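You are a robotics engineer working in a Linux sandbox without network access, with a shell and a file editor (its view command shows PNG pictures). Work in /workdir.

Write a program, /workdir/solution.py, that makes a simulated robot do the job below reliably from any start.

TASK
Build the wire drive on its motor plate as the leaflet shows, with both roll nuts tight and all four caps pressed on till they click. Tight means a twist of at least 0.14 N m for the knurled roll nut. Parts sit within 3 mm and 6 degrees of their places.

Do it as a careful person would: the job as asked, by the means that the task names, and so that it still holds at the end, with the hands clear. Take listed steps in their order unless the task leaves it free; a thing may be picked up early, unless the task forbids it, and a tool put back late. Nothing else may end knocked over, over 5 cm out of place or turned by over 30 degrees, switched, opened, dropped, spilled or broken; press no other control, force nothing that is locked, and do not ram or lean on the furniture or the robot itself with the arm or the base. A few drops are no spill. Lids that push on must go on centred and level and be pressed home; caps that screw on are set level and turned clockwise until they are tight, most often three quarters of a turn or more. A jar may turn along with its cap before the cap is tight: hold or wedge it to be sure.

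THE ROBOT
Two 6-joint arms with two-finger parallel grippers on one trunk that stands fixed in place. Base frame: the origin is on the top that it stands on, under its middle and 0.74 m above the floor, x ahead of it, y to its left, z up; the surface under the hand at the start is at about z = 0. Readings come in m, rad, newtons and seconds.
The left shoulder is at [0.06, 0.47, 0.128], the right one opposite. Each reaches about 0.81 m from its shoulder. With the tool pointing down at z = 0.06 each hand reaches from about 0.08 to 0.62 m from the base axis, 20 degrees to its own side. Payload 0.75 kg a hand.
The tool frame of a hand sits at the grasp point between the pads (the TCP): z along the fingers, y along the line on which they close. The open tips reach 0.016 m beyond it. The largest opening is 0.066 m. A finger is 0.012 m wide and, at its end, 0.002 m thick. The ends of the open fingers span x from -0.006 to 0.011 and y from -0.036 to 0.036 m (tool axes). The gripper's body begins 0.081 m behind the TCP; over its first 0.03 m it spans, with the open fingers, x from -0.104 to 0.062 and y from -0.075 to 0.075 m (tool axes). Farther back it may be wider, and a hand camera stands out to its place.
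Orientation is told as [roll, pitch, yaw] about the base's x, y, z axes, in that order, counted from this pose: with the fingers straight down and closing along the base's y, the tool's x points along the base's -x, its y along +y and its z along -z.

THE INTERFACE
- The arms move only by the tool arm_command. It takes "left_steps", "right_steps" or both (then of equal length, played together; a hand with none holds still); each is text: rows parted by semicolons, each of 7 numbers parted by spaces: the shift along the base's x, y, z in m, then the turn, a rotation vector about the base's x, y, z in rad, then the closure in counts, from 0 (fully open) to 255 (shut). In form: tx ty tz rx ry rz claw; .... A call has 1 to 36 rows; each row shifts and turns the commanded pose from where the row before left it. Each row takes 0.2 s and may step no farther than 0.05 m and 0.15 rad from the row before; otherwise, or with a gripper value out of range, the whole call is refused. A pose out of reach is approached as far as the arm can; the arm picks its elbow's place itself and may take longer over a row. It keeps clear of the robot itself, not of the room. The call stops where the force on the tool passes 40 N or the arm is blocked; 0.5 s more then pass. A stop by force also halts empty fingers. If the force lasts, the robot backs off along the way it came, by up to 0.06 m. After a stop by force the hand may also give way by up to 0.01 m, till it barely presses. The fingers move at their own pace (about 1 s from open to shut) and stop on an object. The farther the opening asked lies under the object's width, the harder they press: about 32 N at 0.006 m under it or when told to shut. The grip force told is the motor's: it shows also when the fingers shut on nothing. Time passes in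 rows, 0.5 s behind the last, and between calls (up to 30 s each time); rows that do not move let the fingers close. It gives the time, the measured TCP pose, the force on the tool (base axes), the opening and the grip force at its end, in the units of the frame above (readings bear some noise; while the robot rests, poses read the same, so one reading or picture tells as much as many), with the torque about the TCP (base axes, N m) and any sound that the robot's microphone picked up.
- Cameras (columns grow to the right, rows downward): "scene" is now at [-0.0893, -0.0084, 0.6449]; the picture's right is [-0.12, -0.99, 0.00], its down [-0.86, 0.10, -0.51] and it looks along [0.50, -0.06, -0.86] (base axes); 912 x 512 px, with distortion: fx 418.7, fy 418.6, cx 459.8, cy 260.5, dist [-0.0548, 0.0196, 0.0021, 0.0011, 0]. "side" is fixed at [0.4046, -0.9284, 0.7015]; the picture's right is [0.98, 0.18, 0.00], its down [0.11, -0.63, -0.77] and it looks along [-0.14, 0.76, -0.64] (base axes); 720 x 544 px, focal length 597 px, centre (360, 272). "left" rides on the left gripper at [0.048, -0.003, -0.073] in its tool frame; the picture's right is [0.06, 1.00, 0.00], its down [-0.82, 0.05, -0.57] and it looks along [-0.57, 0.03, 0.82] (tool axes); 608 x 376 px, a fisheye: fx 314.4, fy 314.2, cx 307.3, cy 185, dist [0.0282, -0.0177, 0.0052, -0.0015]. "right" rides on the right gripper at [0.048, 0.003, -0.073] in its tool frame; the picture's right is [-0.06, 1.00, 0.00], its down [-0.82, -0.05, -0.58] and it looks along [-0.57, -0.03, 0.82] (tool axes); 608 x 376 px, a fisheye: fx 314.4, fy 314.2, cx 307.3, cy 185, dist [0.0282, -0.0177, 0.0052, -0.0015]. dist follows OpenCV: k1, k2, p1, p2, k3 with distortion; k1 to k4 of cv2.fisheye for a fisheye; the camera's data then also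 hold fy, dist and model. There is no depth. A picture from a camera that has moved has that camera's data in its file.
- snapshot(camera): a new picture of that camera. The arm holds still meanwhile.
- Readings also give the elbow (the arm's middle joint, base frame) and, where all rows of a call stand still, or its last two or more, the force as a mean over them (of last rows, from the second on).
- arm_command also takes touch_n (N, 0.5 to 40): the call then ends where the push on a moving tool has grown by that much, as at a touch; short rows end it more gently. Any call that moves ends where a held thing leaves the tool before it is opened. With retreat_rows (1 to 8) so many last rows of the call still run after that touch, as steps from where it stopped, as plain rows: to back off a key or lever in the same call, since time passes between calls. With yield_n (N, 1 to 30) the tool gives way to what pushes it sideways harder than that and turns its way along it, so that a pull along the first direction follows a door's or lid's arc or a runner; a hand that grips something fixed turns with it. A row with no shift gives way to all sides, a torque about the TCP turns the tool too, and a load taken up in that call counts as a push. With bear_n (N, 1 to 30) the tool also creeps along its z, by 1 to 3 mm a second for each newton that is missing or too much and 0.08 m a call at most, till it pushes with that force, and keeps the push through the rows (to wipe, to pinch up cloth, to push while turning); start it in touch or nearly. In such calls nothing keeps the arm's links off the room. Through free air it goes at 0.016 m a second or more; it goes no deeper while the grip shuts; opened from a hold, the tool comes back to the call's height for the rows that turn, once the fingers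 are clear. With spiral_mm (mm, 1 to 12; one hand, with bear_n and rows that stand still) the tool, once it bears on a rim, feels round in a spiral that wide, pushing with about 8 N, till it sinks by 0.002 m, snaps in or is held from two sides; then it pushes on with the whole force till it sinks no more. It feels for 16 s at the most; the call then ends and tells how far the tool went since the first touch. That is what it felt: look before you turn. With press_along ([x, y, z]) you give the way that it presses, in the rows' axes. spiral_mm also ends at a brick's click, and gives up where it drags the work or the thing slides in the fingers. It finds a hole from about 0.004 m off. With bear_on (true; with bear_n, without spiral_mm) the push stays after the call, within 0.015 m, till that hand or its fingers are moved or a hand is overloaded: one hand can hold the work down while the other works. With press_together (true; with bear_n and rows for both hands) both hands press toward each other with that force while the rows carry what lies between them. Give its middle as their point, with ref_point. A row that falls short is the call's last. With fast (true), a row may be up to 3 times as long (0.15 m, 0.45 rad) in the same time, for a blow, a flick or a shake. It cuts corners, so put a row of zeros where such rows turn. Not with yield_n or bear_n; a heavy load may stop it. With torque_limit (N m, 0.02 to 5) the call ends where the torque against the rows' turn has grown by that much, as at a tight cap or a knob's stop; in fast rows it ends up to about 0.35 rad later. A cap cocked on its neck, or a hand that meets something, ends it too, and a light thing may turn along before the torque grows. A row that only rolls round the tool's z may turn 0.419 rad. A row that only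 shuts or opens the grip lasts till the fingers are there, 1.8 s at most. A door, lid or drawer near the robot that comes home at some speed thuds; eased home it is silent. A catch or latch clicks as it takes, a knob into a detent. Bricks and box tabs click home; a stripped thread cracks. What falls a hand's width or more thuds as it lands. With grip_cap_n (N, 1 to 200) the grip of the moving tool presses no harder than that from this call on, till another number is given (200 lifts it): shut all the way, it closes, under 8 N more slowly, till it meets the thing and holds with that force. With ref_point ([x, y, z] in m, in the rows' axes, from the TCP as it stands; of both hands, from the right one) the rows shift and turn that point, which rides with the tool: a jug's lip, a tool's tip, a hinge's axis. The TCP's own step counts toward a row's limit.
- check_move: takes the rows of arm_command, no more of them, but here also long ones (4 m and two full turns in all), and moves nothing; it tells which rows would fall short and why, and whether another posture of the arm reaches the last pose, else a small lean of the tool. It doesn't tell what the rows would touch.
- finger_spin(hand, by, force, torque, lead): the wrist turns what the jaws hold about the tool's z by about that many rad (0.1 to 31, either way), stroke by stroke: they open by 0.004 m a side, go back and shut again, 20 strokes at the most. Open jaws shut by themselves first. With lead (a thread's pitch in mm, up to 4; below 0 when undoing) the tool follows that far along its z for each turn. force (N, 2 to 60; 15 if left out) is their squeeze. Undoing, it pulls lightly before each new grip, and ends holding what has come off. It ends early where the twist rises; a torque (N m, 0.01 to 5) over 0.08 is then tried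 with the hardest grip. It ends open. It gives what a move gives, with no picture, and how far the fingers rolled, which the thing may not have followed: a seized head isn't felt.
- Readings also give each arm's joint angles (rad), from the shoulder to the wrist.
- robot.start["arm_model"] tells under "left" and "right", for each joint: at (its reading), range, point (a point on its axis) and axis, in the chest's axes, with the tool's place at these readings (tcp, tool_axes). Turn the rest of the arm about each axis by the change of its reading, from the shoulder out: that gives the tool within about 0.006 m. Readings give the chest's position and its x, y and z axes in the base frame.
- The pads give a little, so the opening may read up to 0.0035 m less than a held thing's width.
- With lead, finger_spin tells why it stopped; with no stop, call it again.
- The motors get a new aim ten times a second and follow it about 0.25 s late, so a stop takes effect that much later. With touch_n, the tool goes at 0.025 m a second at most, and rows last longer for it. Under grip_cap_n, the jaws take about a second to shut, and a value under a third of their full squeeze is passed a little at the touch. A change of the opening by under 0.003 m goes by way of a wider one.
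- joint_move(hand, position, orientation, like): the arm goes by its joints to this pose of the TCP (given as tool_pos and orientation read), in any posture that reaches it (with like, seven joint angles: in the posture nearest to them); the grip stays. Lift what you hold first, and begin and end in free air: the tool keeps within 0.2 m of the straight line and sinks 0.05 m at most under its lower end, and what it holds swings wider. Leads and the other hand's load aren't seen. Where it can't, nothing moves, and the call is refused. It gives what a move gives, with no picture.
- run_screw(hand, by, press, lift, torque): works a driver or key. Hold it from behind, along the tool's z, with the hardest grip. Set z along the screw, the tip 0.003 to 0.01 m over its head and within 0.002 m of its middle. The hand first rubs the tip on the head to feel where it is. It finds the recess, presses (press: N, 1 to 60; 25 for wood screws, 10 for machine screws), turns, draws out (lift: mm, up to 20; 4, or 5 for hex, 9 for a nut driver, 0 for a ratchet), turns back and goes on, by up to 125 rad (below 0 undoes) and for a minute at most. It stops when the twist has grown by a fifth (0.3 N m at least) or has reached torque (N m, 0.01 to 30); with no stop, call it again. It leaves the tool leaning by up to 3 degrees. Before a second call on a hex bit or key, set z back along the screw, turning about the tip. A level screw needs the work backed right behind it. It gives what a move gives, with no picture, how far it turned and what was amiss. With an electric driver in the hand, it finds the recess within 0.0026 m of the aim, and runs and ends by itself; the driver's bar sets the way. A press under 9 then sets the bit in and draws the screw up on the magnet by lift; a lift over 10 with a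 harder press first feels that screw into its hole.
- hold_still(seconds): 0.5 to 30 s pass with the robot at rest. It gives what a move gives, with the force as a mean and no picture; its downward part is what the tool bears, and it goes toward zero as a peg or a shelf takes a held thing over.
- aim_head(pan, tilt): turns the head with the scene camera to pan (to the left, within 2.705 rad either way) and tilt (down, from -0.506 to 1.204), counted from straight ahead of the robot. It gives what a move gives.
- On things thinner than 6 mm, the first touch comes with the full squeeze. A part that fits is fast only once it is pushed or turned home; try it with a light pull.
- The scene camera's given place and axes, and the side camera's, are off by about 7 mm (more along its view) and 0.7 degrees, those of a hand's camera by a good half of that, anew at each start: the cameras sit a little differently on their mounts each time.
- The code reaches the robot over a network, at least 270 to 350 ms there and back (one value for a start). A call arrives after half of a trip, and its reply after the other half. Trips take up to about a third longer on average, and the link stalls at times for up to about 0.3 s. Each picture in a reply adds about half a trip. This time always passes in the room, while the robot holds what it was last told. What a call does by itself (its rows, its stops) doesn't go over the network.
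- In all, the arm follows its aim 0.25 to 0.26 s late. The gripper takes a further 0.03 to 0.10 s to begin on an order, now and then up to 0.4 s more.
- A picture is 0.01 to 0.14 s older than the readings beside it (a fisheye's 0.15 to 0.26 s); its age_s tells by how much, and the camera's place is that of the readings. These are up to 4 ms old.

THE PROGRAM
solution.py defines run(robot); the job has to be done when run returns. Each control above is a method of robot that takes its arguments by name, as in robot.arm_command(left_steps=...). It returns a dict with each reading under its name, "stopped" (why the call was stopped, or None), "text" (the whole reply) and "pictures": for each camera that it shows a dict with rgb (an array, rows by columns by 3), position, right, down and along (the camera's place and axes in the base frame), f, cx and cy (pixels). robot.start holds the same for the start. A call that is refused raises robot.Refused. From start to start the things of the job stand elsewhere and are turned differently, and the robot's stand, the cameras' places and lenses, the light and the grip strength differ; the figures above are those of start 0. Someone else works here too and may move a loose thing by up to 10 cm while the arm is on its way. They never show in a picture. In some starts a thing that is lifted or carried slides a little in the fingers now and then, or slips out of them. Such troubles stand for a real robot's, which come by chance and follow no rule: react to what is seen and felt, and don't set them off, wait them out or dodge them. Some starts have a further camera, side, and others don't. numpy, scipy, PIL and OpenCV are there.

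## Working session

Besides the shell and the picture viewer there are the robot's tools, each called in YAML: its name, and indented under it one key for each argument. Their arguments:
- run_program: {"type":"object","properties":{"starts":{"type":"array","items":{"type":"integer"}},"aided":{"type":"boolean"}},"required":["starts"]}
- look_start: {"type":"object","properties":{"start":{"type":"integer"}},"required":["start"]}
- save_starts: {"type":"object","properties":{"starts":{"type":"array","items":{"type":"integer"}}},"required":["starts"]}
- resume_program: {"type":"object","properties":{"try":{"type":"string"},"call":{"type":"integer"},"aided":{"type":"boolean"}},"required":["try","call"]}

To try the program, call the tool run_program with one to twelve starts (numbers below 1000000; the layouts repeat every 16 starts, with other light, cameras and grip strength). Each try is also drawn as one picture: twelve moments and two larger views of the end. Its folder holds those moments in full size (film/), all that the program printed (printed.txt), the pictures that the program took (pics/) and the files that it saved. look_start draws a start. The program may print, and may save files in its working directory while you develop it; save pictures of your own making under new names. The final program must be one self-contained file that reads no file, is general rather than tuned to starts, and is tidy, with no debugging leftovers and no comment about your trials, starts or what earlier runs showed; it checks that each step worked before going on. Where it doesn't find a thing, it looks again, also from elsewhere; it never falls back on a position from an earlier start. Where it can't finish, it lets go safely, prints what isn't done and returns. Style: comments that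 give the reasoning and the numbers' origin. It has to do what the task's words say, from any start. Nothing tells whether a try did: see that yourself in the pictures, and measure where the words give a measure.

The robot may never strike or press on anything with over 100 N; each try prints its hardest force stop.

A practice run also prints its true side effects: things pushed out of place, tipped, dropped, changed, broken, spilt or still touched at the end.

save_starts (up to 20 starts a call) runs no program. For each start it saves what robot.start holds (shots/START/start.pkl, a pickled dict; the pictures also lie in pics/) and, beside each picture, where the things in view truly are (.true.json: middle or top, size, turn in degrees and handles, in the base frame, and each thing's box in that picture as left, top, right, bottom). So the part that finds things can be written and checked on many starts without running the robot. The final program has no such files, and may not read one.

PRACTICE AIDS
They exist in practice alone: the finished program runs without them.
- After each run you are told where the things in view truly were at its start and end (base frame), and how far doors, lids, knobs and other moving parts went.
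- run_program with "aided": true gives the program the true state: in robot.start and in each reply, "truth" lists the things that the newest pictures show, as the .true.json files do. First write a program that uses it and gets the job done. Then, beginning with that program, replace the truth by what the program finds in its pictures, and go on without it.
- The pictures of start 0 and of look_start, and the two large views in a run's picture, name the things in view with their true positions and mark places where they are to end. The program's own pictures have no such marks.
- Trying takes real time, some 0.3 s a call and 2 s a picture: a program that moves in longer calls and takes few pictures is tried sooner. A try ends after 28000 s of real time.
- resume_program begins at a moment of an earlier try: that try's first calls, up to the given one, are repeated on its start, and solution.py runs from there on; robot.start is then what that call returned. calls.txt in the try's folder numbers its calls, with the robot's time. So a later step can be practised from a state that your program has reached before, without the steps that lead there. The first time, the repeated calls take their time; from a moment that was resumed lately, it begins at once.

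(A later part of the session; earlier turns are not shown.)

```bash
cd /workdir && cat src/l_job.py src/g_bench.py
```

```text
from k_handling import *


# ----------------------------------------------------------------------------------------------
# The job
# ----------------------------------------------------------------------------------------------

# Where a part is tried next when it won't go down: (distance in mm, bearing, turn in degrees) in widening rings.
FEELING = [pose((r * MM * math.cos(a * DEG), r * MM * math.sin(a * DEG), 0), rot_z(turn * DEG)) for r, a, turn in (
    (0, 0, 0), (0, 0, 3), (0.7, 0, -3), (0.7, 120, 5), (0.7, 240, -5), (0.9, 60, 1), (0.9, 180, -1), (0.9, 300, 7),
    (1.6, 0, 0), (1.6, 60, 2), (1.6, 120, -2), (1.6, 180, 0), (1.6, 240, 2), (1.6, 300, -2))]
STROKE = 2.5                                   # rad to either side; the wrist's limit is 3.0
PITCH = 1 * MM                                 # of the nuts' thread
TIGHT = 0.28                                   # N m at the wrist's motor: the task's 0.14 and up to as much of friction

# A part that has been brought over its seat, with the hand's pose for it and the arm's count of clicks till then.
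Placed = namedtuple("Placed", "arm seat tool clicks")


class Job(Handler):
    def tool_for(self, place):
        return self.bench.plate.frame @ place @ inverse(self.load.frame)

    def sight_both(self):
        """The load's pose in the plate's frame, from one picture of the two."""
        view = View(self.load.arm)
        if not self.sight_load(view):
            raise Setback("the %s has slipped in the fingers" % self.load.kind.name)
        seen = inverse(view.arm.mount) @ self.load.frame
        plate = self.sight_plate(view, [(self.load.kind.shape, seen)])
        return inverse(inverse(view.camera) @ self.bench.plate.frame if plate is None else plate) @ seen

    def line_up(self, place, bias):
        """Brings the load to a pose over the plate by sight, and gives the bias of the aim that it took."""
        tolerance = (0.3 if self.load.kind in (FEED_ROLL, NUT) else 0.6) * MM
        for gain in (0.85, 0.6, 0.5, 0.5):
            self.load.arm.come_down_to(self.tool_for(shifted(place, bias)))
            aimed = self.load.arm.reach(self.tool_for(place))
            error = (self.sight_both() - place)[:3, 3]
            # What this picture has just taught about the calibration and the grip is no fault of the aim.
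            learnt = (inverse(self.bench.plate.frame) @ self.load.arm.tool_at(aimed) @ self.load.frame - place)[:3, 3]
            log("  over", np.round(error * 1000, 2), "learnt", np.round(learnt * 1000, 1), "bias", np.round(bias * 1000, 1))  # dev
            bias = np.clip(bias - gain * (error - learnt), -3 * MM, 3 * MM)
            if np.linalg.norm(error[:2]) < tolerance:
                break
        return bias

    def check_grip(self, seat, planned):
        """A part that has tipped in the fingers is better set down and gripped anew, above all one that fits closely."""
        tool, kind = self.tool_for(seat), self.load.kind
        most = {NUT: 2.5, FEED_ROLL: 5, PRESSURE_ROLL: 5}.get(kind, 10) * DEG
        gap = min(self.bench.room().gaps(shifted(tool, 2 * MM * UP), self.load.grip.loose))    # it may drop the last 2 mm
        if angle_between(tool[:3, 2], planned[:3, 2]) > most or gap < 0:
            raise Setback("the %s has tipped in the fingers" % kind.name)

    def insert(self, seat):
        """Brings the load down on its seat with a light push, and feels about for it where it meets something."""
        arm, kind = self.load.arm, self.load.kind
        planned = self.tool_for(seat)
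        self.travel(arm, shifted(planned, (kind.lead + HOVER) * UP))
        self.placed = Placed(arm, seat, planned, arm.clicks)
        self.sight_both()
        self.check_grip(seat, planned)
        arm.check(self.tool_for(seat))
        arm.shunned.append(planned)            # till it has worked
        height, bias = kind.lead, np.zeros(3)
        home = kind.lead / 2 if kind in (FEED_ROLL, PRESSURE_ROLL) else 3 * MM         # a roll slides the rest by itself
        for offset in FEELING:
            if height > kind.lead - 8 * MM:
                bias = self.line_up(shifted(seat @ offset, (kind.lead + 4 * MM) * UP), bias)
                self.check_grip(seat, planned)
            else:                              # it is on its pin, and only its turn can be wrong
                arm.come_down_to(self.tool_for(shifted(seat @ pose(rotation=offset[:3, :3]), bias + (height + 3 * MM) * UP)))
            height = arm.lower(self.tool_for(seat), 3.5 * MM)
            if 3 * MM < height < kind.lead - 2 * MM and kind is not NUT:
                if not kind.period:
                    arm.wriggle()
                height = arm.lower(self.tool_for(seat), 3 * MM)
            if height < home or kind is NUT:
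                arm.shunned.pop()
                return
        raise Setback("the %s won't go down on its seat" % kind.name)

    def sight_seat(self, arm, kind, seat):
        """How far over its seat a part sits; None where it is not on it at all."""
        view = View(arm)
        plate = self.sight_plate(view, view.seen([(kind.shape, self.bench.plate.frame @ seat)]))
        plate = inverse(view.camera) @ self.bench.plate.frame if plate is None else plate
        others = view.fingers() + [(shape, plate @ at) for shape, at in self.bench.assembly()]
        prior = sure(0.0005, 0.0005, 0.004, 0.02, 0.02, 0.08 if kind.period else 0.001)
        fits = [fit_edges(view.picture, kind.alone, plate @ shifted(seat, height * UP), prior, others, search=4)
                for height in np.arange(0, kind.lead + 3 * MM, 3 * MM)]
        fit = max(fits, key=lambda fit: fit.score + 0.05 * (fit is fits[0]))
        show("seated " + kind.name, view, fit, plate @ seat)  # dev
        tell_truth(self, kind, seat)  # dev
        # A part scores 0.65 or more. An empty seat stays under 0.5, unless the fit strays to what is beside or below it.
        x, y, height = step_between(plate @ seat, fit.frame)[:3]
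        return height if merit(kind, fit) > 0.5 and height > -2.5 * MM and math.hypot(x, y) < 2.5 * MM + height / 4 else None

    def stroke(self, arm, seat, free, push=0.0):
        """Turns the nut clockwise about its own axis as far as the wrist goes. False where it resists before that.

        On a nut that has stopped, the pads roll off sideways by 13 mm a radian. So after the first `free` radians,
        the twist and the nut's place between the pads are checked every 0.3 rad.
        """
        axis = (self.bench.plate.frame @ seat)[:3, 3]
        turns = np.arange(0, STROKE - arm.angles[5], 0.147)
        aims = arm.aims_along([arm.reach(spun(arm.tool, axis, -turn)) for turn in turns], push)
        for piece in np.split(np.array(aims), range(max(2, np.sum(turns < free)), len(aims), 2)):
            arm.send(piece)
            off_middle = abs(apply(inverse(arm.tool), axis)[0] - FINGERTIP[0])
            DBG.setdefault('tw', []).append((round(arm.twist, 2), round(off_middle * 1000, 1)))  # dev
            if arm.twist > 0.18 or off_middle > 2.5 * MM:
                nut_report(self, arm, seat, "resists")  # dev
                return False
        nut_report(self, arm, seat, "stroke")  # dev
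        return True

    def regrip(self, arm, seat):
        """From above the nut, turns the wrist far back and grips anew by sight. Gives the nut's height over its seat."""
        place = pose((self.bench.plate.frame @ seat)[:3, 3])
        tool = place @ Grasp(NUT.grips[0], yaw_of(arm.tool[:3, :3] @ FINGERS_DOWN) + arm.angles[5] + STROKE, 0.0).frame
        arm.follow(between(arm.angles, arm.reach(shifted(tool, CLEAR * UP))))
        height = self.sight_seat(arm, NUT, seat)
        if height is None:
            raise Setback("the roll nut is not on its stud")
        arm.come_down_to(shifted(tool, max(height, 0) * UP))
        arm.set_opening(0.0)
        nut_report(self, arm, seat, "shut")  # dev
        return height

    @staticmethod
    def tighten(arm):
        """Winds the wrist's servo up against the nut, to about where the pads slip. True if the nut bore enough."""
        twists = [0.0]
        while len(twists) < 16 and twists[-1] < 0.37:
            arm.put(np.r_[arm.aim[:5], arm.angles[5] + 0.05])
            twists.append(arm.twist)
        log("  wind", np.round(twists, 2))  # dev
        print("The roll nut has borne a twist of %.2f N m." % max(twists))
        return max(twists) > TIGHT

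    def start_thread(self, arm, seat):
        self.stroke(arm, seat, 0.0, push=2.0)
        if arm.comes_up():
            raise Setback("the roll nut hasn't caught its thread")

    def screw_down(self, arm, seat):
        """Turns a nut that has caught its thread till it is tight. False if it doesn't get so."""
        free = True
        for _ in range(12):                    # the thread has 5.2 turns, which is 7 strokes
            try:
                height = self.regrip(arm, seat)
                if not free and height < 1.8 * MM and self.tighten(arm):
                    return True
                free = self.stroke(arm, seat, (height - 1.8 * MM) / PITCH * 2 * math.pi)
            finally:
                self.let_go(arm, NUT.grips[0].wide)
        return False

    def press_on(self, arm, kind, seat):
        """Presses a cap that stands on its pin with the shut fingertips, ever harder till it clicks."""
        clicks = arm.clicks
        arm.set_opening(0.0)
        lowest = FINGERTIP - np.clip(8 * arm.tool[2, 0], -1, 1) * np.array([FINGERTIP_HALF, 0, 0])
        top = apply(self.bench.plate.frame @ seat, kind.shape.corners[:, 2].max() * UP)
        touching = shifted(arm.tool, top - apply(arm.tool, lowest))
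        arm.come_down_to(shifted(touching, 6 * MM * UP))
        arm.lower(touching, 3.5 * MM)
        home = arm.reach(shifted(arm.tool, -1 * MM * UP))
        for push in (6, 9, 12, 15):            # N; a cap clicks at 10 or less
            if arm.clicks == clicks and (arm.tool - touching)[2, 3] > -5 * MM:
                arm.put(arm.aims_along([home], push)[0])
                log("  push", push, np.round((arm.tool - touching)[:3, 3] * 1000, 1), arm.force)  # dev
        arm.rise(0.018)
        arm.set_opening(arm.OPEN)

    def carry(self, kind, seat):
        """Takes a part of a kind to its seat, or to a place on the way there."""
        if not (self.survey([kind]) or self.survey([kind]) or self.bench.lying(kind)):
            raise Failure("no %s is to be found" % kind.name)
        parts = sorted(self.bench.lying(kind), key=lambda part: -part.score)[:self.bench.to_fit(kind)]
        part = max(parts, key=lambda part: (part.frame[2, 3] > PLATE_HEIGHT, part.frame[1, 3] * seat[1, 3]))
        plan = plan_carry(self.arms, self.bench.room(but=part), part, self.bench.plate.frame @ seat)
        log("##", kind.name, np.round(part.frame[:2, 3], 3), "TILT %.0f -> %.0f" % (part.tilt / DEG, Thing(kind, plan.goal).tilt / DEG) * int(part.tilt > 0.1), plan.pick.arm.side, "cost %.1f" % plan.cost, "lean %.0f" % (plan.pick.grasp.lean / DEG), "final" if plan.final else np.round(plan.goal[:2, 3], 3), clock())  # dev
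        arm, grip, seat = plan.pick.arm, plan.pick.grasp.grip, inverse(self.bench.plate.frame) @ plan.goal
        self.take_up(part, plan.pick)
        fumble(self)  # dev
        if not plan.final:
            self.set_down(plan.goal)
        elif kind is NUT:                      # begin with the wrist turned far back, for a long first stroke
            self.insert(seat @ pose(rotation=rot_z(arm.reach(self.tool_for(seat))[5] + STROKE)))
            self.start_thread(arm, seat)
            self.let_go(arm, grip.wide)
        else:
            self.insert(seat)
            self.let_go(arm, grip.loose, ease=kind not in CAPS)                # easing off may pull enough to pop a cap

    def check_seat(self, kind, most):
        """The height of the part just placed over its seat. If that is over `most`, the part is to be fetched anew."""
        arm, seat, tool, _ = self.placed
        for rise in (CLEAR, CLEAR + 0.015):
            above = raised(arm, tool, rise)
            if np.linalg.norm((arm.tool - above)[:3, 3]) > 0.012:
                self.travel(arm, above)
            if arm.opening < arm.OPEN:
                arm.set_opening(arm.OPEN)
            height = self.sight_seat(arm, kind, seat)
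            if height is not None and height < most:
                return height
        self.placed = None
        if height is None:
            self.lose(Thing(kind, self.bench.plate.frame @ seat), "is not on its seat")
        self.bench.loose.append(Thing(kind, self.bench.plate.frame @ shifted(seat, height * UP)))
        raise Setback("the %s is stuck %.0f mm over its seat" % (kind.name, height / MM))

    def press_home(self, arm, kind, seat, clicks):
        """Till it clicks, a cap rests 1.4 to 2.2 mm high. One that has clicked and still looks high is pressed once more."""
        for most in (1 * MM, 2 * MM):
            if self.check_seat(kind, kind.lead + 1 * MM) < most and arm.clicks > clicks:
                return
            self.press_on(arm, kind, seat)
        self.check_seat(kind, 2.5 * MM if arm.clicks > clicks else 0.7 * MM)

    def build_in(self, kind, seat):
        """One step of the leaflet. After a setback, it goes on from where it had got to."""
        if self.load:
            self.empty_hands()
        for _ in range(4):                     # up to two carries to stand a part up, and one to pass it on
            if not self.placed:
                self.carry(kind, seat)
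        if not self.placed:
            raise Setback("the %s hasn't got to its seat" % kind.name)
        arm, seat, _, clicks = self.placed
        if kind in CAPS:
            self.press_home(arm, kind, seat, clicks)
        elif kind is NUT:
            self.check_seat(kind, kind.lead + 1 * MM)
            if not self.screw_down(arm, seat):
                self.check_seat(kind, 4 * MM)
                raise Setback("the roll nut is not tight")
        else:
            self.check_seat(kind, 2.5 * MM)
        self.bench.fitted.append((kind, seat))
        self.placed = None

    def clear_hands(self):
        if self.load:
            self.empty_hands()
        for arm in self.arms:
            self.park(arm)

    def get_ready(self):
        persevere(3, self.find_fixtures)
        for arm in self.arms:
            persevere(3, self.calibrate, arm)
        self.lookouts = Lookouts(self.arms, self.bench)
        checkpoint(self, -1)  # dev
        self.survey(KINDS)

    def build(self):
        for kind, seat in STEPS[len(self.bench.fitted):]:
            checkpoint(self, len(self.bench.fitted))  # dev
            persevere(16, self.build_in, kind, seat)


def run(robot):
    job = Job(robot)
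    job = dev_job(job)  # dev
    try:
        job.get_ready()
        job.build()
    except Failure as failure:
        print("Can't finish:", failure)
        print("Not fitted:", ", ".join(kind.name for kind, _ in STEPS[len(job.bench.fitted):]))
    else:
        print("The wire drive is built, and %d caps were heard to click home." % sum(arm.clicks for arm in job.arms))
    try:
        if job.bench.plate:
            persevere(4, job.clear_hands)
    except Failure as failure:
        print("The hands are not clear:", failure)
from f_arm import *


# ----------------------------------------------------------------------------------------------
# What is where, and the room that the hand has
# ----------------------------------------------------------------------------------------------

# The robot's own parts on the table: the head's post, which leans backwards, and an arm's turret and sole.
POST = Shape([disc(50, 0, 25, "unknown"), disc(38, 0, 75, "unknown"),
              Solid([turned([(24, 0), (24, 1)], "unknown", x).rings[0] / MM + (0, 0, z) for x, z in ((0, 0), (-75, 400))],
                    "unknown", 12)])
TURRET = Shape([disc(72, 0, 80, "unknown"), disc(82, 80, 250, "unknown"), block(-195, -60, -50, 50, 0, 80, "unknown", 8)])
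SOLE = Shape([turned([(110, 0), (110, 8)], "black", corners=8)])
PLATE_HULL = Shape([block(-63, 92, -113, 113, -70, 0, "unknown", 50), block(-67, 96, -123, 123, -70, -63, "unknown", 50),
                    block(-40, 84, -102, 102, 0, 22, "unknown", 50)])
LEAFLET_HULL = Shape([Solid([rectangle(-4, 270, -214, 214, 0), rectangle(146, 156, -214, 214, 263)], "unknown", 50)])

# The plate is bolted near the middle of a table of 0.8 x 1.4 m, with a wall behind (plate's frame, from head pictures).
TABLE_MIDDLE, TABLE_HALF, WALL = np.array([0.02, 0.0]), np.array([0.4, 0.7]), 0.45


class Bench:
    """The plate, the parts that are fitted on it (kind, seat) and those that lie about."""

    def __init__(self, arms):
        self.plate = self.leaflet = None       # the leaflet's pose is kept in the plate's frame
        self.fitted, self.loose = [], []
        self.strays = {}                       # where a part of each kind was last, if one has gone astray
        self.feet = np.array([arm.kinematics.shoulder * (1, 1, 0) for arm in arms])
        self.robot_bodies = [(POST, np.eye(4))] + [(TURRET, pose(foot)) for foot in self.feet]
        self.soles = [(SOLE, pose(foot)) for foot in self.feet]
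        # Points on what edges alone don't cover: the card, the plate's top, the stand under it and the wall.
        self.card = grid([0], np.arange(-0.21, 0.211, 0.01), np.arange(0, 0.3, 0.01)) @ LEAFLET_LEAN.T
        self.faces = np.vstack([grid(np.linspace(-0.056, 0.086, 19), np.linspace(-0.106, 0.106, 27), [0]),
                                grid([-0.056, 0.086], np.linspace(-0.106, 0.106, 27), np.arange(-0.06, 0, 0.01)),
                                grid(np.linspace(-0.056, 0.086, 19), [-0.106, 0.106], np.arange(-0.06, 0, 0.01)),
                                grid([WALL], np.arange(-0.8, 0.8, 0.02), np.arange(-0.06, 0.5, 0.02))])

    def to_fit(self, kind):
        return sum(other is kind for other, _ in STEPS) - sum(other is kind for other, _ in self.fitted)

    def lying(self, kind):
        return [part for part in self.loose if part.kind is kind]

    def miss(self, part):
        self.strays[part.kind] = part.middle * (1, 1, 0)
        if part in self.loose:
            self.loose.remove(part)

    def wanted(self):
        """The parts that are still to be fitted, in each way that they may lie. Only strays can have toppled."""
        return [Thing(kind, lie) for kind in KINDS if self.to_fit(kind)
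                for lie in (kind.lies if kind in self.strays else [kind.resting(np.eye(3))])]

    def on_table(self, points, margin):
        return np.all(np.abs(apply(inverse(self.plate.frame), points)[:, :2] - TABLE_MIDDLE) < TABLE_HALF - margin, axis=1)

    def from_feet(self, points):
        return np.linalg.norm((points[:, None] - self.feet)[..., :2], axis=2).min(axis=1)

    def assembly(self):
        """The plate with what is fitted, in the plate's frame."""
        return [(PLATE, np.eye(4))] + [(kind.shape, seat) for kind, seat in self.fitted]

    def bodies(self, but=None):
        return ([(shape, self.plate.frame @ at) for shape, at in self.assembly() + [(LEAFLET, self.leaflet)]]
                + [(part.kind.shape, part.frame) for part in self.loose if part is not but] + self.robot_bodies + self.soles)

    def screens(self):
        """What always hides a part of the table, in rough shapes."""
        return [(PLATE_HULL, self.plate.frame), (LEAFLET_HULL, self.plate.frame @ self.leaflet)] + self.robot_bodies

    def room(self, but=None):
        faces = apply(self.plate.frame, np.vstack([self.faces, apply(self.leaflet, self.card)]))
        return Room(np.vstack([apply(at, shape.cloud) for shape, at in self.bodies(but)] + [faces]))


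class Room:
    """Tells how far the hand stays from a cloud of points on everything that it must not touch."""

    AMPLE = 30 * MM

    def __init__(self, points):
        self.points, self.tree = points, cKDTree(points)

    def around(self, position, radius=0.3):
        near = np.linalg.norm(self.points[:, :2] - position[:2], axis=1) < radius
        return Room(np.vstack([self.points[near], [9.0, 9.0, 9.0]]))

    def gaps(self, tool, opening):
        """The least distance of the fingers, and of the rest of the hand; `AMPLE` at most."""
        local = (self.points - tool[:3, 3]) @ tool[:3, :3]
        local = local[(local[:, 2] < 0.016 + self.AMPLE) & (np.abs(local[:, 1]) < 0.075 + self.AMPLE)
                      & (np.abs(local[:, 0] + 0.02) < 0.085 + self.AMPLE)]
        hand = HAND.distance(local[local[:, 2] < self.AMPLE - 0.068]).min(initial=self.AMPLE)
        local[:, 1] = np.abs(local[:, 1]) - opening / 2
        return (FINGER_HULL.distance(local).min(initial=self.AMPLE),
                min(hand, apply(tool, HAND.corners)[:, 2].min(), apply(tool, FINGER_HULL.corners[:8])[:, 2].min()))

    def gap_of(self, shape, frame):
        return min(self.AMPLE, self.tree.query(apply(frame, shape.cloud[::4]), distance_upper_bound=self.AMPLE)[0].min())
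```

```bash
cd /workdir && cat src/k_handling.py dev/z_debug.py
```

```text
from j_scout import *


# ----------------------------------------------------------------------------------------------
# Taking parts up and setting them down
# ----------------------------------------------------------------------------------------------

class Load:
    """The part in a hand. `frame` is its pose in the tool's axes, `seen` what the camera made of that pose."""

    def __init__(self, arm, kind, grip, frame):
        self.arm, self.kind, self.grip, self.frame = arm, kind, grip, frame
        self.seen, self.score = inverse(arm.mount) @ frame, 0.0

    @property
    def place(self):
        return self.arm.tool @ self.frame

    @property
    def pinch(self):
        """Where the pads hold the part, in its frame: y runs across the pads and z up."""
        up = unit(self.arm.tool[2, :3] * (1, 0, 1))
        return inverse(self.frame) @ pose(FINGERTIP - 4 * MM * UP, np.array([np.cross([0, 1, 0], up), [0, 1, 0], up]).T)

    def fit(self, view, others, sigmas, starts):
        """The best fit from the last pose and from several steps of the pinch."""
        pinch = self.pinch
        prior = sure(*np.maximum(sigmas, [0.0015, 0.0005, 0.002, 0, 0, 0]), about=pinch)
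        fits = [fit_edges(view.picture, self.kind.alone, nudged(self.seen @ pinch, start) @ inverse(pinch),
                          prior, view.fingers() + others, search=6, centre=self.seen, widths=(4, 2.5, 1.2))
                for start in np.array([(0, 0, 0, 0, 0, 0)] + starts, float)]
        return max(fits, key=lambda fit: fit.score + 0.04 * (fit is fits[0]))

    def adopt(self, fit, sigmas):
        information, gap = fit.tempered(self.kind.size), step_between(self.seen, fit.frame)
        old = self.frame @ self.pinch; pinch = self.pinch  # dev
        self.frame = nudged(self.frame, np.linalg.solve(information + sure(*sigmas, about=self.pinch), information @ gap))
        log("    moved in hand", round(gap @ information @ gap), np.round(step_between(old, self.frame @ pinch) * [1e3, 1e3, 1e3, 57, 57, 57], 1))  # dev
        self.seen = fit.frame

    def settle(self, view, others):
        """Closing fingers shove and turn a part a little, but it still rests where it lay."""
        sigmas = 0.001, 0.0005, 0.0002, 0.005, 0.008, 0.15 if self.kind.period else 0.003
        turns = [0.08, -0.08, 0.16, -0.16] if self.kind.period > 3 else []
        fit = self.fit(view, others, sigmas, [(0, 0, 0, 0, 0, turn) for turn in turns])
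        show("held " + self.kind.name, view, fit)  # dev
        self.score = fit.score
        if fit.score > 0.33:
            self.adopt(fit, sigmas)

    def watch(self, view, others):
        """Follows a part that slides down the pads or tips between them. False where it can't be made out."""
        sigmas = 0.0005, 0.0003, 0.004, 0.01, 0.15, 0.05 if self.kind.period else 0.001
        still = fit_edges(view.picture, self.kind.alone, self.seen, sure(*[0.1 * MM] * 3, *[0.003] * 3),
                          view.fingers() + others, widths=(1.2,))
        tilts = np.arange(-3, 4) * 0.15 if still.score < 0.6 * self.score else (-0.15, 0, 0.15)
        fit = self.fit(view, others, sigmas, [(0, 0, -0.008, 0, 0, 0)] + [
            (0, 0, slide, 0, tilt, 0) for slide in (0, -0.004) for tilt in tilts if slide or tilt])
        show("held " + self.kind.name + " %.2f" % still.score, view, fit)  # dev
        # Edges behind the part can lift a wrong pose's score by 0.1, or by 0.15 for the guide that is as blue as they are.
        # Six errors of noise sum to under 12 in squares.
        gap = step_between(self.seen, fit.frame)
        in_sight = fit.score > 0.55 * self.score
        better = fit.score > still.score + (0.18 if self.kind is MIDDLE_GUIDE else 0.12)
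        if in_sight and better and gap @ fit.tempered(self.kind.size) @ gap > 12:
            self.adopt(fit, sigmas)
        return in_sight


class Handler(Scout):
    def sight_load(self, view):
        in_sight = self.load.watch(view, view.seen(self.bench.bodies()))
        tell_held(self)  # dev
        return in_sight

    def lose(self, part, why):
        self.bench.miss(part)
        raise Setback("the %s %s" % (part.kind.name, why))

    def approach(self, part, pick):
        """Brings the open fingers down around a part, with two looks at it on the way."""
        arm, grasp = pick.arm, pick.grasp
        arm.opening = arm.OPEN
        tool = part.frame @ grasp.frame
        rise = 0.065 + 0.03 * min(tool[2, 0], 0)               # a hand that leans on its camera's side sees less far down
        self.travel(arm, raised(arm, tool, rise))
        view = View(arm)
        self.note(view)
        if part not in self.bench.loose:
            raise Setback("the %s lies otherwise than it seemed" % part.kind.name)
        if not self.sight_part(view, part, 0.006):
            self.lose(part, "is not where it seemed to be")
        tool = part.frame @ grasp.frame
        if crowding_cost(self.bench.room(but=part), tool, pick.opening, pick.least - 1.5 * MM) == math.inf:
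            raise Setback("there is less room around the %s than it seemed" % part.kind.name)
        arm.opening = pick.opening
        arm.check(arm.above(tool, 0.03), arm.above(tool, 0.01), tool)
        arm.go(arm.above(tool, 0.03))
        arm.go(arm.above(tool, 0.01))
        if not self.sight_part(View(arm), part, 0.002):
            self.lose(part, "is not between the fingers")
        tool, bias = part.frame @ grasp.frame, np.zeros(3)
        for gain in (0.9, 0.6, 0.5):
            arm.come_down_to(shifted(tool, bias))
            error = apply(arm.tool, FINGERTIP) - apply(tool, FINGERTIP)
            bias -= gain * np.clip(error, -3 * MM, 3 * MM)
            log("  at grip", np.round(error * 1000, 1))  # dev
            if np.linalg.norm(error * (1, 1, 0.6)) < 1.1 * MM:
                break

    def take_up(self, part, pick):
        arm, grip = pick.arm, pick.grasp.grip
        arm.shunned.append(part.frame @ pick.grasp.frame)      # till it has worked
        self.approach(part, pick)
        try:
            arm.set_opening(0.0)
            log("  gripped", round(arm.width * 1000, 1), "off", np.round(step_between(part.frame @ pick.grasp.frame, arm.tool) * 1000, 1), arm.force)  # dev
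            if not -4.5 * MM < arm.width - grip.width < 2.5 * MM:              # the pads give by up to 3.5 mm
                self.lose(part, "is not what the fingers closed on")
        except Setback:
            arm.set_opening(pick.opening)
            raise
        held = inverse(arm.tool) @ part.frame
        held[1, 3] -= apply(held, grip.point)[1]               # the fingers have centred it
        self.bench.loose.remove(part)
        self.load = Load(arm, part.kind, grip, held)
        view = View(arm)
        self.load.settle(view, view.seen(self.bench.bodies()))
        arm.shunned.pop()
        arm.rise(0.03)

    def let_go(self, arm, opening, ease=True):
        if ease:
            arm.relax()
        self.load = None
        arm.set_opening(opening)
        arm.rise(CLEAR)

    def set_down(self, goal):
        load = self.load
        self.travel(load.arm, shifted(goal @ inverse(load.frame), 0.025 * UP))
        self.sight_load(View(load.arm))
        tool = goal @ inverse(load.frame)
        tool = shifted(tool, max(0.0, -finger_height(tool, load.grip.wide)) * UP)
        if min(self.bench.room().gaps(tool, load.grip.wide)) < 0:
            raise Setback("the %s has tipped in the fingers" % load.kind.name)
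        load.arm.check(tool)
        load.arm.come_down_to(shifted(tool, 4 * MM * UP))
        load.arm.lower(tool, 3 * MM)
        part = Thing(load.kind, goal, 0.5)
        part.move_to(load.place)
        self.bench.loose.append(part)
        if part.tilt > 0.01:                   # it is yet to be seen how it comes to rest
            self.bench.miss(part)
        self.let_go(load.arm, load.grip.wide)

    def empty_hands(self):
        """After a setback, sets the load down on the table, or notes where it was lost."""
        load, arm = self.load, self.load.arm
        arm.set_opening(0.0)
        if arm.width < 4 * MM:
            self.bench.miss(Thing(load.kind, load.place))
            self.load = None
            tell_drop(self, load)  # dev
            return
        if self.placed and load.kind is NUT and (arm.tool - self.placed.tool)[2, 3] < NUT.lead and not arm.comes_up():
            self.let_go(arm, load.grip.wide)   # it has caught its thread, and is left there
            return
        if arm.tool[2, 3] < 0.16:
            arm.rise(0.03)                     # off the pin, if it is on one
        self.placed = None
        self.sight_load(View(arm))
        goal = find_spot(arm, self.bench.room(), load.kind, load.grip, inverse(load.frame), load.place[:3, 3])
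        if goal is None:
            raise Setback("there is no room to set the %s down" % load.kind.name)
        self.set_down(goal)

# ---- development only ----
import time, pickle, os, traceback
np.set_printoptions(suppress=True, linewidth=200)
T0 = time.time(); DBG = dict(servo=[], truth=[], n=0, t=0, shots=[], tape=[], last=[])
FULL = open('full.txt', 'w')
def log(*a, level=1):
    if level < 2: print('[%d]' % DBG['n'], *a, file=FULL, flush=True)
def clock(): return 't=%.0f real=%.0f cpu=%.0f' % (DBG['t'], time.time() - T0, time.process_time())
def extras(text): return ' | '.join(x for x in text.split('\n') if x and not x.startswith(('stops so far', 'left_', 'right_', 'chest', 'head', 't:', 'left joints', 'right joints')))
def show(tag, view, fit, expected=None):
    log('    see', tag, '%.2f' % fit.score, fit.count, '' if expected is None else np.round(step_between(expected, fit.frame) * 1000, 1))
    if hasattr(fit, 'outline'):
        DBG['shots'].append(dict(tag=tag, n=view.picture.n, score=fit.score, px=view.picture.project(apply(fit.frame, fit.outline.points)).astype('f2' if 0 else 'f4'), found=fit.found > 0.4))
_pinit = Picture.__init__
def _pi(self, data): _pinit(self, data); self.n = DBG['n']
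Picture.__init__ = _pi
class Tap:
    def __init__(s, robot):
        s._r = robot; s.start = robot.start; s.Refused = robot.Refused; s.note('start', {}, robot.start)
    def note(s, name, kw, r):
        DBG['t'] = r.get('t', DBG['t'])
        if r.get('pictures') and r.get('truth'):
            tr = r['truth']; tr = tr['things'] if isinstance(tr, dict) else tr; DBG['last'] = tr
            for t in tr:
                if 'centre' in t: DBG['truth'] = [u for u in DBG['truth'] if not (u['name'] == t['name'] and np.linalg.norm(np.subtract(u['centre'], t['centre'])) < 0.015)] + [t]
        c = dict(r); c['pictures'] = {k: {a: b for a, b in v.items() if a != 'rgb'} for k, v in (r.get('pictures') or {}).items()}
        DBG['tape'].append((name, kw, c))
    def __getattr__(s, name):
        f = getattr(s._r, name)
        def call(**kw):
            DBG['n'] += 1
            try: r = f(**kw)
            except s.Refused as e:
                DBG['tape'].append((name, kw, str(e))); raise
            s.note(name, kw, r)
            if name != 'snapshot' and (name != 'check_move' or DBG['n'] < 200 or 'short' in r['text']) and extras(r['text']): log('      ~', name, extras(r['text']))
            return r
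        return call
TRUE = {'motor pinion': [(PINION, 0)], 'drive gear': [(GEAR, 0)], 'grooved feed roll': [(FEED_ROLL, 0)], 'knurled roll nut': [(NUT, 0)], 'outlet guide': [(OUTLET_GUIDE, 3)], 'middle guide': [(MIDDLE_GUIDE, 3)], 'inlet guide': [(INLET_GUIDE, 1)],
        'pressure arm': [(YELLOW_ARM, 1), (ORANGE_ARM, 1)], 'pivot cap': [(PIVOT_CAP, 0)], 'smooth pressure roll': [(PRESSURE_ROLL, 0)], 'roll cap': [(ROLL_CAP, 0)], 'spring tensioner': [(TENSIONER, 1)]}
def true_frame(t, kind):
    k = dict(TRUE[t['name']])[kind]
    return pose([*t['centre'][:2], t['foot_top_z'][0]], rot_z((t['yaw'] + 90 * k) * DEG)) @ pose([*-kind.shape.centre[:2], 0])
def tell_truth(job, kind, seat):
    S = job.bench.plate.frame @ seat
    for t in DBG['last']:
        if kind in dict(TRUE.get(t['name'], [])) and np.linalg.norm(true_frame(t, kind)[:3, 3] - S[:3, 3]) < 0.035:
            F = true_frame(t, kind); log('   TRUE', t['centre'], t['foot_top_z'], 'yaw', t['yaw'], 'tilt', t['tilt'], 'off', np.round((F - S)[:3, 3] * 1000))
def true_near(kind, p, r=0.04):
    c = [t for t in DBG['last'] if kind in dict(TRUE.get(t['name'], [])) and np.linalg.norm(t['centre'] - p) < r]
    return min(c, key=lambda t: np.linalg.norm(t['centre'] - p)) if c else None
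def tell_held(job):
    L = job.load; p = apply(L.arm.tool @ L.frame, L.kind.shape.centre); t = true_near(L.kind, p)
    if t and (t['tilt'] > 2 or abs(t['centre'][2] - p[2]) > 0.002): log('    true held', np.round((t['centre'] - p) * 1000), 'tilt', t['tilt'])
def tell_drop(job, L):
    log('   DROP from', np.round(L.arm.tool[:3, 3], 3), L.kind.name)
class Pk(pickle.Pickler):
    def persistent_id(s, o):
        if isinstance(o, Tap): return 'robot'
        if isinstance(o, Kind): return 'K%d' % KINDS.index(o)
        if isinstance(o, type) and globals().get(o.__name__) is o: return 'C' + o.__name__
class Upk(pickle.Unpickler):
    def persistent_load(s, k): return DBG.get('robot') if k == 'robot' else KINDS[int(k[1:])] if k[0] == 'K' else globals()[k[1:]]
RESUME = None; STOP = 99; FUMBLE = {}
def checkpoint(job, number):
    with open('state%d.pkl' % number, 'wb') as f: Pk(f).dump((job, DBG['truth']))
    log('checkpoint', number); scatter(job, number)
    if number >= STOP: raise Failure('dev stop')
FUMBLES = {}
def dev_job(job):
    for s, f in FUMBLES.items():
        if np.allclose(pickle.load(open('/workdir/shots/%d/start.pkl' % s, 'rb'))['left_tool_pos'], job.robot.start['left_tool_pos'], atol=0.002): FUMBLE.update(f); log('fumbles', f)
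    if RESUME:
        DBG['robot'] = job.robot; job, DBG['truth'] = Upk(open('/workdir/runs/%s/state%d.pkl' % RESUME, 'rb')).load(); Job.get_ready = lambda s: None
    return job
def fumble(job):
    "dev test of the recovery: let the part fall from a leaning hand"
    k = len(job.bench.fitted)
    if k not in FUMBLE: return
    lean, height = FUMBLE.pop(k); L = job.load; arm = L.arm; room = job.bench.room()
    spots, costs = free_spots(room, 0.05); costs += 30 * np.abs(np.linalg.norm(spots - arm.kinematics.shoulder[:2], axis=1) - 0.38)
    for i in np.argsort(costs):
        for yaw in np.arange(0, 6.3, 0.26):
            tool = pose((*spots[i], height), rot_z(yaw) @ rot(np.array(lean) * DEG) @ FINGERS_DOWN)
            if posture_cost(arm, tool, 0.03) < 3 and min(room.gaps(tool, arm.OPEN)) > 0.012:
                job.travel(arm, tool); arm.set_opening(arm.OPEN); job.robot.hold_still(seconds=1); job.load = None; job.bench.miss(Thing(L.kind, L.place)); job.travel(arm, job.rest_pose(arm)); raise Setback("FUMBLE")
SCATTER = {}
def scatter(job, number):
    "dev: test pictures of parts that lie on the plate"
    plan = [v for s, v in SCATTER.items() if np.allclose(pickle.load(open('/workdir/shots/%d/start.pkl' % s, 'rb'))['left_tool_pos'], job.robot.start['left_tool_pos'], atol=0.002)]
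    if not plan or plan[0][0] != number: return
    rng = np.random.default_rng(number); P = job.bench.plate
    for i, (k, y) in enumerate(zip(plan[0], rng.permutation([-0.065, 0, 0.065]))):
        kind = STEPS[k][0]
        try:
            spot = apply(P.frame, (rng.uniform(-0.03, 0.06), y + rng.uniform(-0.015, 0.015), 0))
            def grab():
                if job.load: job.empty_hands()
                job.survey([kind])
                part = min(job.bench.lying(kind), key=lambda p: np.linalg.norm(p.middle - spot))
                job.take_up(part, min(pick_options(job.arms, job.bench.room(but=part), part), key=lambda p: p.cost + 10 * np.linalg.norm(p.arm.kinematics.shoulder - spot))); arm = job.load.arm
                tool = job.viewpoint(arm, spot, rng.uniform(-1.5, 1.5), (0, 0), rng.uniform(0.175, 0.185))
                if tool is None: raise Setback('no drop pose')
                job.travel(arm, shifted(tool, -0.018 * UP)); return arm
            arm = persevere(3, grab)
            arm.set_opening(arm.OPEN); job.robot.hold_still(seconds=2); job.load = None; log('SCATTER', KINDS.index(kind), kind.name, np.round(spot, 3))
            for yaw in (-2.4, -0.8, 0.8, 2.4):
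                for y in (-0.07, 0, 0.07):
                    arm = min(job.arms, key=lambda a: np.linalg.norm(a.kinematics.shoulder - P.frame[:3, 3]))
                    tool = job.viewpoint(arm, apply(P.frame, (0.015, y, 0.015)), yaw, (0, 0), 0.18)
                    if tool is not None:
                        job.travel(arm, tool); v = View(arm); job.sight_plate(v); log('VIEW', y, yaw)
            with open('state%d.pkl' % (100 + i), 'wb') as f: Pk(f).dump((job, DBG['truth']))
        except (Setback, Failure, ValueError) as e: log('scatter failed', e)
    raise Failure('dev stop')
def nut_report(job, arm, seat, tag):
    log("  ", tag, np.round((apply(inverse(arm.tool) @ job.bench.plate.frame, seat[:3, 3]) - FINGERTIP) * 1000, 1), arm.force[2], arm.moment[2], round(arm.width * 1000, 1), "roll %.3f lag %.0f" % (arm.angles[5], 1000 * (arm.aim[5] - arm.angles[5]) if arm.aim is not None else 0), (lambda t: t and (len(t), np.max(t[:-1] or t, axis=0), np.array(t[-1])))(DBG.pop('tw', '')))
_print = print
def print(*a, **k): _print(*a, **k) if "file" in k else log("!!", *a)
_run = run
def run(robot):
    try: _run(Tap(robot))
    except Exception: traceback.print_exc(); log(traceback.format_exc())
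    log("end", clock()); _print(clock())
    pickle.dump(dict(servo=DBG['servo'], shots=DBG['shots'], tape=DBG['tape']), open('dbg.pkl', 'wb'))
```

```bash
cd /workdir && cat src/h_planning.py; cat dev/t_c5.py dev/cases.py
```

```text
from g_bench import *


# ----------------------------------------------------------------------------------------------
# Planning: which arm grips a part how, and by which way it travels
# ----------------------------------------------------------------------------------------------

MOST_LEAN = 20 * DEG                           # of the hand as it fits a part
RAIL = grid([-0.03, 0.03], np.linspace(-0.075, 0.075, 5), [-0.06])     # the robot keeps these 0.11 m off its shoulders' axes
CLEAR = 28 * MM                                # a hand that has let go is clear of all parts so far up
HOVER = 22 * MM                                # a part waits this far over what it will meet first


class Grasp:
    """The tool's pose in a part's frame. It may lean about the line on which the fingers close."""

    def __init__(self, grip, yaw, lean):
        self.grip, self.lean = grip, lean
        turn = rot_z(yaw) @ rot_y(lean) @ FINGERS_DOWN
        bite = 3 * MM                          # the pads bear this far behind their ends
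        height = bite * abs(math.cos(lean)) + FINGERTIP_HALF * abs(math.sin(lean))
        self.frame = pose(grip.point + height * UP - turn @ (FINGERTIP - bite * UP), turn)


# A way to take a part up: the fingers come down at `opening` and stay at least `least` from all else.
Pick = namedtuple("Pick", "cost arm grasp opening least")
# One carry. `goal` is where the part is left: its seat if `final`, or else a spot on the table from which it goes on.
Plan = namedtuple("Plan", "cost pick goal final")


def lean_of(tool):
    return angle_between(tool[:3, 2], -UP)


def finger_height(tool, opening):
    return min(apply(tool @ at, FINGER.corners)[:, 2].min() for at in finger_poses(opening))


def posture_cost(arm, tool, rise):
    """Infinite unless the arm reaches a pose and can rise straight from it; it grows towards the limits."""
    low, high = arm.angles_for(tool, 0.15), arm.angles_for(shifted(tool, rise * UP), 0.15)
    if low is None or high is None:
        return math.inf
    shunned = sum(4 * math.exp(-np.sum(np.square(step_between(other, tool) / np.repeat([0.04, 0.5], 3))))
                  for other in arm.shunned if np.abs(other - tool)[:3, 3].max() < 0.08)
    rail = apply(arm.kinematics.tool(low), RAIL) - arm.kinematics.shoulder
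    cramped = 500 * max(arm.too_close(low), 0.118 - np.linalg.norm(rail[:, :2], axis=1).min())
    return 4 * max(0.0, 0.7 - high[2]) + 0.15 * abs(low[5]) + 2 * max(0.0, abs(low[5]) - 2.6) + shunned + cramped


def crowding_cost(room, tool, opening, least):
    """Infinite where the fingers would come within `least` of something, on the way down or at its end."""
    fingers, hand = np.min([room.gaps(shifted(tool, rise * UP), opening) for rise in (0, 0.015, 0.04)], axis=0)
    if fingers < least or hand < least + 2 * MM:
        return math.inf
    return 4 * math.exp(-(fingers - least) / (3 * MM)) + 4 * math.exp(-(hand - least) / (8 * MM))


def at_ease(arm, room, tool):
    """Whether the open hand has ample room at a pose, and the arm is well within its limits."""
    return posture_cost(arm, tool, 0.0) < 3 and min(room.gaps(tool, arm.OPEN)) > 0.028


def grasps_of(part):
    """The grasps from above that keep the fingers off the table and off the rest of the part."""
    itself = Room(apply(part.frame, part.kind.shape.cloud))
    for grip in part.kind.grips:
        for yaw, lean in grid(grip.yaws, np.arange(-180, 180, 10) * DEG):
            grasp = Grasp(grip, yaw, lean)
            tool = part.frame @ grasp.frame
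            if lean_of(tool) < 56 * DEG:
                lift = max(0.0, 2.2 * MM - finger_height(tool, grip.wide))
                tool = shifted(tool, lift * UP)
                grasp.frame = inverse(part.frame) @ tool
                if lift < 3 * MM and all(crowding_cost(itself, tool, opening, -1 * MM) < math.inf
                                         for opening in np.linspace(grip.width + 2 * MM, grip.wide, 3)):
                    yield grasp


def pick_options(arms, room, part):
    """The ways to take up a part, the cheapest first. Only where there is no other may the fingers brush past things."""
    room, options = room.around(part.frame[:3, 3]), []
    reachable = [(posture_cost(arm, part.frame @ grasp.frame, 0.035), arm, grasp)
                 for grasp in grasps_of(part) for arm in arms]
    for least in (2 * MM, 0.5 * MM, -2 * MM):
        for cost, arm, grasp in reachable:
            tool, opening = part.frame @ grasp.frame, grasp.grip.wide if least > 1 * MM else grasp.grip.loose
            if cost < math.inf:
                cost += crowding_cost(room, tool, opening, least)
            if cost < math.inf:
                cost += lean_of(tool) / (20 * DEG) + 1.5 * (not grasp.grip.fitting) + 5 * (2 - least / MM)
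                options.append(Pick(cost, arm, grasp, opening, least))
        if any(option.cost < 8 for option in options):
            break
    return sorted(options, key=lambda option: option.cost)


class Seating:
    """The ways to bring a kind of part to its seat (in the base frame)."""

    def __init__(self, room, kind, seat):
        self.room, self.kind, self.seat, self.known = room.around(seat[:3, 3]), kind, seat, {}

    def best(self, arm, grasp):
        """The cost and the part's pose for the best of the turns in which it fits its seat."""
        # A nut is spun about the tool's axis, so that must be the nut's too.
        if not grasp.grip.fitting or abs(grasp.lean) > (0 if self.kind is NUT else MOST_LEAN) + 0.01:
            return math.inf, None
        options = []
        for turn in np.arange(0, 2 * math.pi - 0.01, self.kind.period or 15 * DEG):
            goal = self.seat @ pose(rotation=rot_z(turn))
            tool = goal @ grasp.frame
            key = arm, grasp.grip, grasp.lean, round(yaw_of(tool) / (5 * DEG))
                cost = posture_cost(arm, tool, self.kind.lead + HOVER) + abs(grasp.lean) / (10 * DEG)
                if cost < math.inf:
                    cost += crowding_cost(self.room, tool, grasp.grip.loose, 0.5 * MM)
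                self.known[key] = cost
            options.append((self.known[key], goal))
        return min(options, key=lambda option: option[0])


def free_spots(room, radius):
    """Spots on the table with room for a part and a hand, and a cost for their being cramped."""
    spots = grid(np.arange(0.08, 0.5, 0.015), np.arange(-0.42, 0.421, 0.015))
    any_thing = cKDTree(room.points[:, :2]).query(spots)[0] - radius
    tall_thing = cKDTree(room.points[room.points[:, 2] > 0.05, :2]).query(spots)[0]
    costs = 4 * np.exp(-any_thing / 0.015) + 12 * np.exp(-tall_thing / 0.03)
    usable = (any_thing > 0.012) & (tall_thing > 0.04)
    return spots[usable], costs[usable]


def best_release(kind, grip, tool):
    """The cost and pose for letting go of a part on the table, where `tool` is the hand's pose in its frame.

    If the hand can't lean far enough to stand it upright, it is left to topple to as near upright as may be.
    """
    turns = np.array([np.eye(3)] + [rot_y(lean) @ FINGERS_DOWN @ tool[:3, :3].T for lean in np.arange(-55, 56, 5) * DEG])
    options = [(math.inf, np.eye(4))]
    for turn, end in zip(turns, kind.toppled(turns[:, 2])):
        lie, tilt = kind.resting(turn), angle_between(end, UP)
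        hand = lie @ tool
        off_table = finger_height(hand, grip.wide) > 1 * MM and apply(hand, HAND.corners)[:, 2].min() > 6 * MM
        if off_table and lean_of(hand) < 56 * DEG:
            fall = angle_between(turn[2], end)
            options.append((10 * (tilt > 0.1) + tilt / (10 * DEG) + fall / (12 * DEG) + lean_of(hand) / (30 * DEG), lie))
    return min(options, key=lambda option: option[0])


def find_spot(arm, room, kind, grip, tool, near):
    """A pose on the table, near a place and handy for the arm, in which to leave a part. None if there is none."""
    lie = best_release(kind, grip, tool)[1]
    spots, costs = free_spots(room, kind.shape.radius + 0.015 * (lie[2, 2] < 0.99))
    reach = np.linalg.norm(spots - arm.kinematics.shoulder[:2], axis=1)
    costs = costs + 5 * np.linalg.norm(spots - near[:2], axis=1) + np.interp(reach, [0.18, 0.3, 0.45, 0.6], [4, 0, 0, 4])
    options = [(math.inf, None)]
    for i in np.argsort(costs)[:200:8]:
        for yaw in np.arange(0, 360, 30) * DEG:
            goal = pose((*spots[i], 0), rot_z(yaw)) @ lie
            cost = costs[i] + posture_cost(arm, goal @ tool, 0.035)
            if cost < min(option[0] for option in options):
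                options.append((cost + crowding_cost(room, goal @ tool, grip.wide, 4 * MM), goal))
    return min(options, key=lambda option: option[0])[1]


def plan_righting(room, part, picks):
    """The carry that brings a toppled part nearest to upright."""
    costs = [pick.cost + best_release(part.kind, pick.grasp.grip, pick.grasp.frame)[0] for pick in picks]
    for i in np.argsort(costs)[:20]:
        goal = find_spot(picks[i].arm, room, part.kind, picks[i].grasp.grip, picks[i].grasp.frame, part.middle)
        if goal is not None:
            return Plan(costs[i], picks[i], goal, False)
    raise Setback("no way found to stand the %s up" % part.kind.name)


def plan_carry(arms, room, part, seat):
    """The best next carry for a part: to its seat if one grasp does it well, or else to a handier spot."""
    picks = pick_options(arms, room, part)
    if not picks:
        raise Setback("no hand can get at the " + part.kind.name)
    if part.tilt > 0.1:
        return plan_righting(room, part, picks)
    seating, best = Seating(room, part.kind, seat), Plan(math.inf, None, None, False)
    for pick in picks:
        if pick.cost < best.cost:
            more, goal = seating.best(pick.arm, pick.grasp)
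            if pick.cost + more < best.cost:
                best = Plan(pick.cost + more, pick, goal, True)

    # From a free spot, the arm that reaches the seat best can take the part upright and at any yaw.
    grip = part.kind.grips[0]
    onward = {arm: min(seating.best(arm, Grasp(grip, yaw, 0.0))[0] for yaw in grip.yaws) + 2.0 for arm in arms}
    if picks[0].cost + min(onward.values()) < best.cost:
        spots, costs = free_spots(room, np.linalg.norm((part.kind.shape.corners - grip.point)[:, :2], axis=1).max())
        reaches = {arm: np.linalg.norm(spots - arm.kinematics.shoulder[:2], axis=1) for arm in arms}
        costs = costs + 3 * sum(np.linalg.norm(spots - end[:2, 3], axis=1) for end in (part.frame, seat))
        costs = costs + np.min([onward[arm] + np.interp(reach, [0.18, 0.28, 0.52, 0.575, 0.58], [3, 0, 0, 1, 50])
                                for arm, reach in reaches.items()], axis=0)
        for giver in arms:
            handy = np.argsort(costs + np.interp(reaches[giver], [0.18, 0.28, 0.52, 0.575, 0.66], [3, 0, 0, 1, 6]))[:12]
            for pick in [pick for pick in picks if pick.arm is giver][:12]:
                for i, yaw in ((i, yaw) for i in handy for yaw in np.arange(0, 360, 30) * DEG):
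                    if pick.cost + costs[i] >= best.cost:
                        continue
                    goal = pose((*spots[i], 0), rot_z(yaw))
                    total = pick.cost + costs[i] + posture_cost(giver, goal @ pick.grasp.frame, 0.035)
                    if total < best.cost:
                        total += crowding_cost(room, goal @ pick.grasp.frame, pick.grasp.grip.wide, 4 * MM)
                    if total < best.cost:
                        best = Plan(total, pick, goal, False)
    if best.pick is None:
        raise Setback("no way found to bring the %s to its seat" % part.kind.name)
    return best


def climb(arm, tool, height):
    """Joint angles that raise the tool to a height, as straight up as the arm's reach allows."""
    path = []
    inward = unit((arm.kinematics.shoulder - tool[:3, 3]) * (1, 1, 0))
    while tool[2, 3] < height - 1e-4:
        tool = arm.above(tool, min(0.025, height - tool[2, 3]))
        for _ in range(12):
            angles = arm.angles_for(tool)
            if angles is not None and angles[2] > 0.4:
                break
            tool = shifted(tool, 5 * MM * inward)
        else:
            break
        path.append(angles)
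    return path


def raised(arm, tool, rise):
    """The pose at the top of such a climb."""
    return arm.tool_at(([arm.reach(tool)] + climb(arm, tool, tool[2, 3] + rise))[-1])


def between(first, second):
    count = max(1, math.ceil(np.max(np.abs(second - first) / (0.08, 0.08, 0.12, 0.14, 0.12, 0.135))))
    return [first + (second - first) * (i + 1) / count for i in range(count)]


def route(arm, room, goal, load=None):
    """Joint angles from here to a pose: up, across and down, higher and closer in only where that is needed."""
    end = arm.reach(goal)

    def drawn_in(angles, radius):
        tool = arm.tool_at(angles)
        outward = (tool[:3, 3] - arm.kinematics.shoulder) * (1, 1, 0)
        reach = np.linalg.norm(outward)
        result = arm.angles_for(shifted(tool, outward * (np.clip(reach, 0.22, radius) / reach - 1)), 0.0)
        return angles if result is None else result

    def least_gap(path):
        tools = [arm.tool_at(angles) for angles in path]
        return min(min(*room.gaps(tool, arm.opening), room.gap_of(load.kind.shape, tool @ load.frame) if load else 1.0)
                   for tool in tools)

    options = []
    low = [(0.085, 0.7)] if load else []       # a part that is carried low can't fall far
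    for height, radius in low + list(grid([0.17, 0.24, 0.32], [0.7, 0.45, 0.33, 0.23])):
        up = [arm.angles] + climb(arm, arm.tool, height)
        down = [end] + climb(arm, goal, max(height, min(0.17, goal[2, 3] + 0.02)))
        corners = [up[-1], drawn_in(up[-1], radius), drawn_in(down[-1], radius), down[-1]]
        across = [angles for first, second in zip(corners, corners[1:]) if np.abs(second - first).max() > 1e-4
                  for angles in between(first, second)] or [down[-1]]
        options.append((least_gap(across), up[1:] + across + down[-2::-1]))
        if options[-1][0] > 18 * MM:
            break
    gap, path = max(options, key=lambda option: option[0])
    if gap < 4 * MM:
        raise Setback("the %s arm has no clear way" % arm.side)
    return path
from t_c2 import *
for i in map(int,sys.argv[1:]):
    c,j,V,P=prep(i); kind=c['kind']; t=case_truth(c,j); t1=time.time(); S=[PlateScan(V[k],P[k],j.bench) for k in range(12)]
    r=find_on_plate(kind,S,j.bench.assembly()); pickle.dump((r.frame,r.score),open('/workdir/tmp/res%d.pkl'%i,'wb'))
    print(' #%d'%i,kind.name,t and '%s t%d'%(np.round(t[0]*1000),t[1]),'| %.2f %s t%.0f'%(r.score,np.round(r.middle*1e3),r.tilt/DEG),'%.0fs'%(time.time()-t1),flush=True)
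from state import *
def cases(prefix='022'):
    out=[]
    for d in sorted(glob.glob('/workdir/runs/%s_*'%prefix)):
        i=-1; run=d.split('/')[-1]
        for l in open(d+'/full.txt'):
            if 'SCATTER' in l: i+=1; out.append(dict(run=run,i=i,kind=KINDS[int(l.split()[2])],views=[]))
            if ' VIEW ' in l: w=l.split(); out[-1]['views'].append((int(w[0][1:-1]),float(w[2]),float(w[3])))
    return out
def topdown(v,j,z=0.015,k=1.5):
    xs,ys=np.arange(0.1,-0.075,-MM/k),np.arange(0.125,-0.125,-MM/k)
    px=v.picture.project(apply(inverse(v.camera)@j.bench.plate.frame,grid(xs,ys,[z]))).reshape(len(xs),len(ys),2).astype('f4')
    return cv2.remap(gam(v.picture.rgb[...,::-1]),px,None,cv2.INTER_CUBIC)
if __name__=='__main__':
    t=[]; C=cases()
    for n,c in enumerate(C):
        if n+1<len(C) and C[n+1]['run']==c['run']: continue
        j=state(c['run'],100+c['i']); v=view(c['run'],[w for w in c['views'] if w[1]==0][1][0],j)
        t.append(label(topdown(v,j),'%s last case %d'%(c['run'][9:],n)))
    cv2.imwrite('/workdir/tmp/mon.png',np.vstack([np.hstack(t[i:i+4]) for i in range(0,12,4)]))
```

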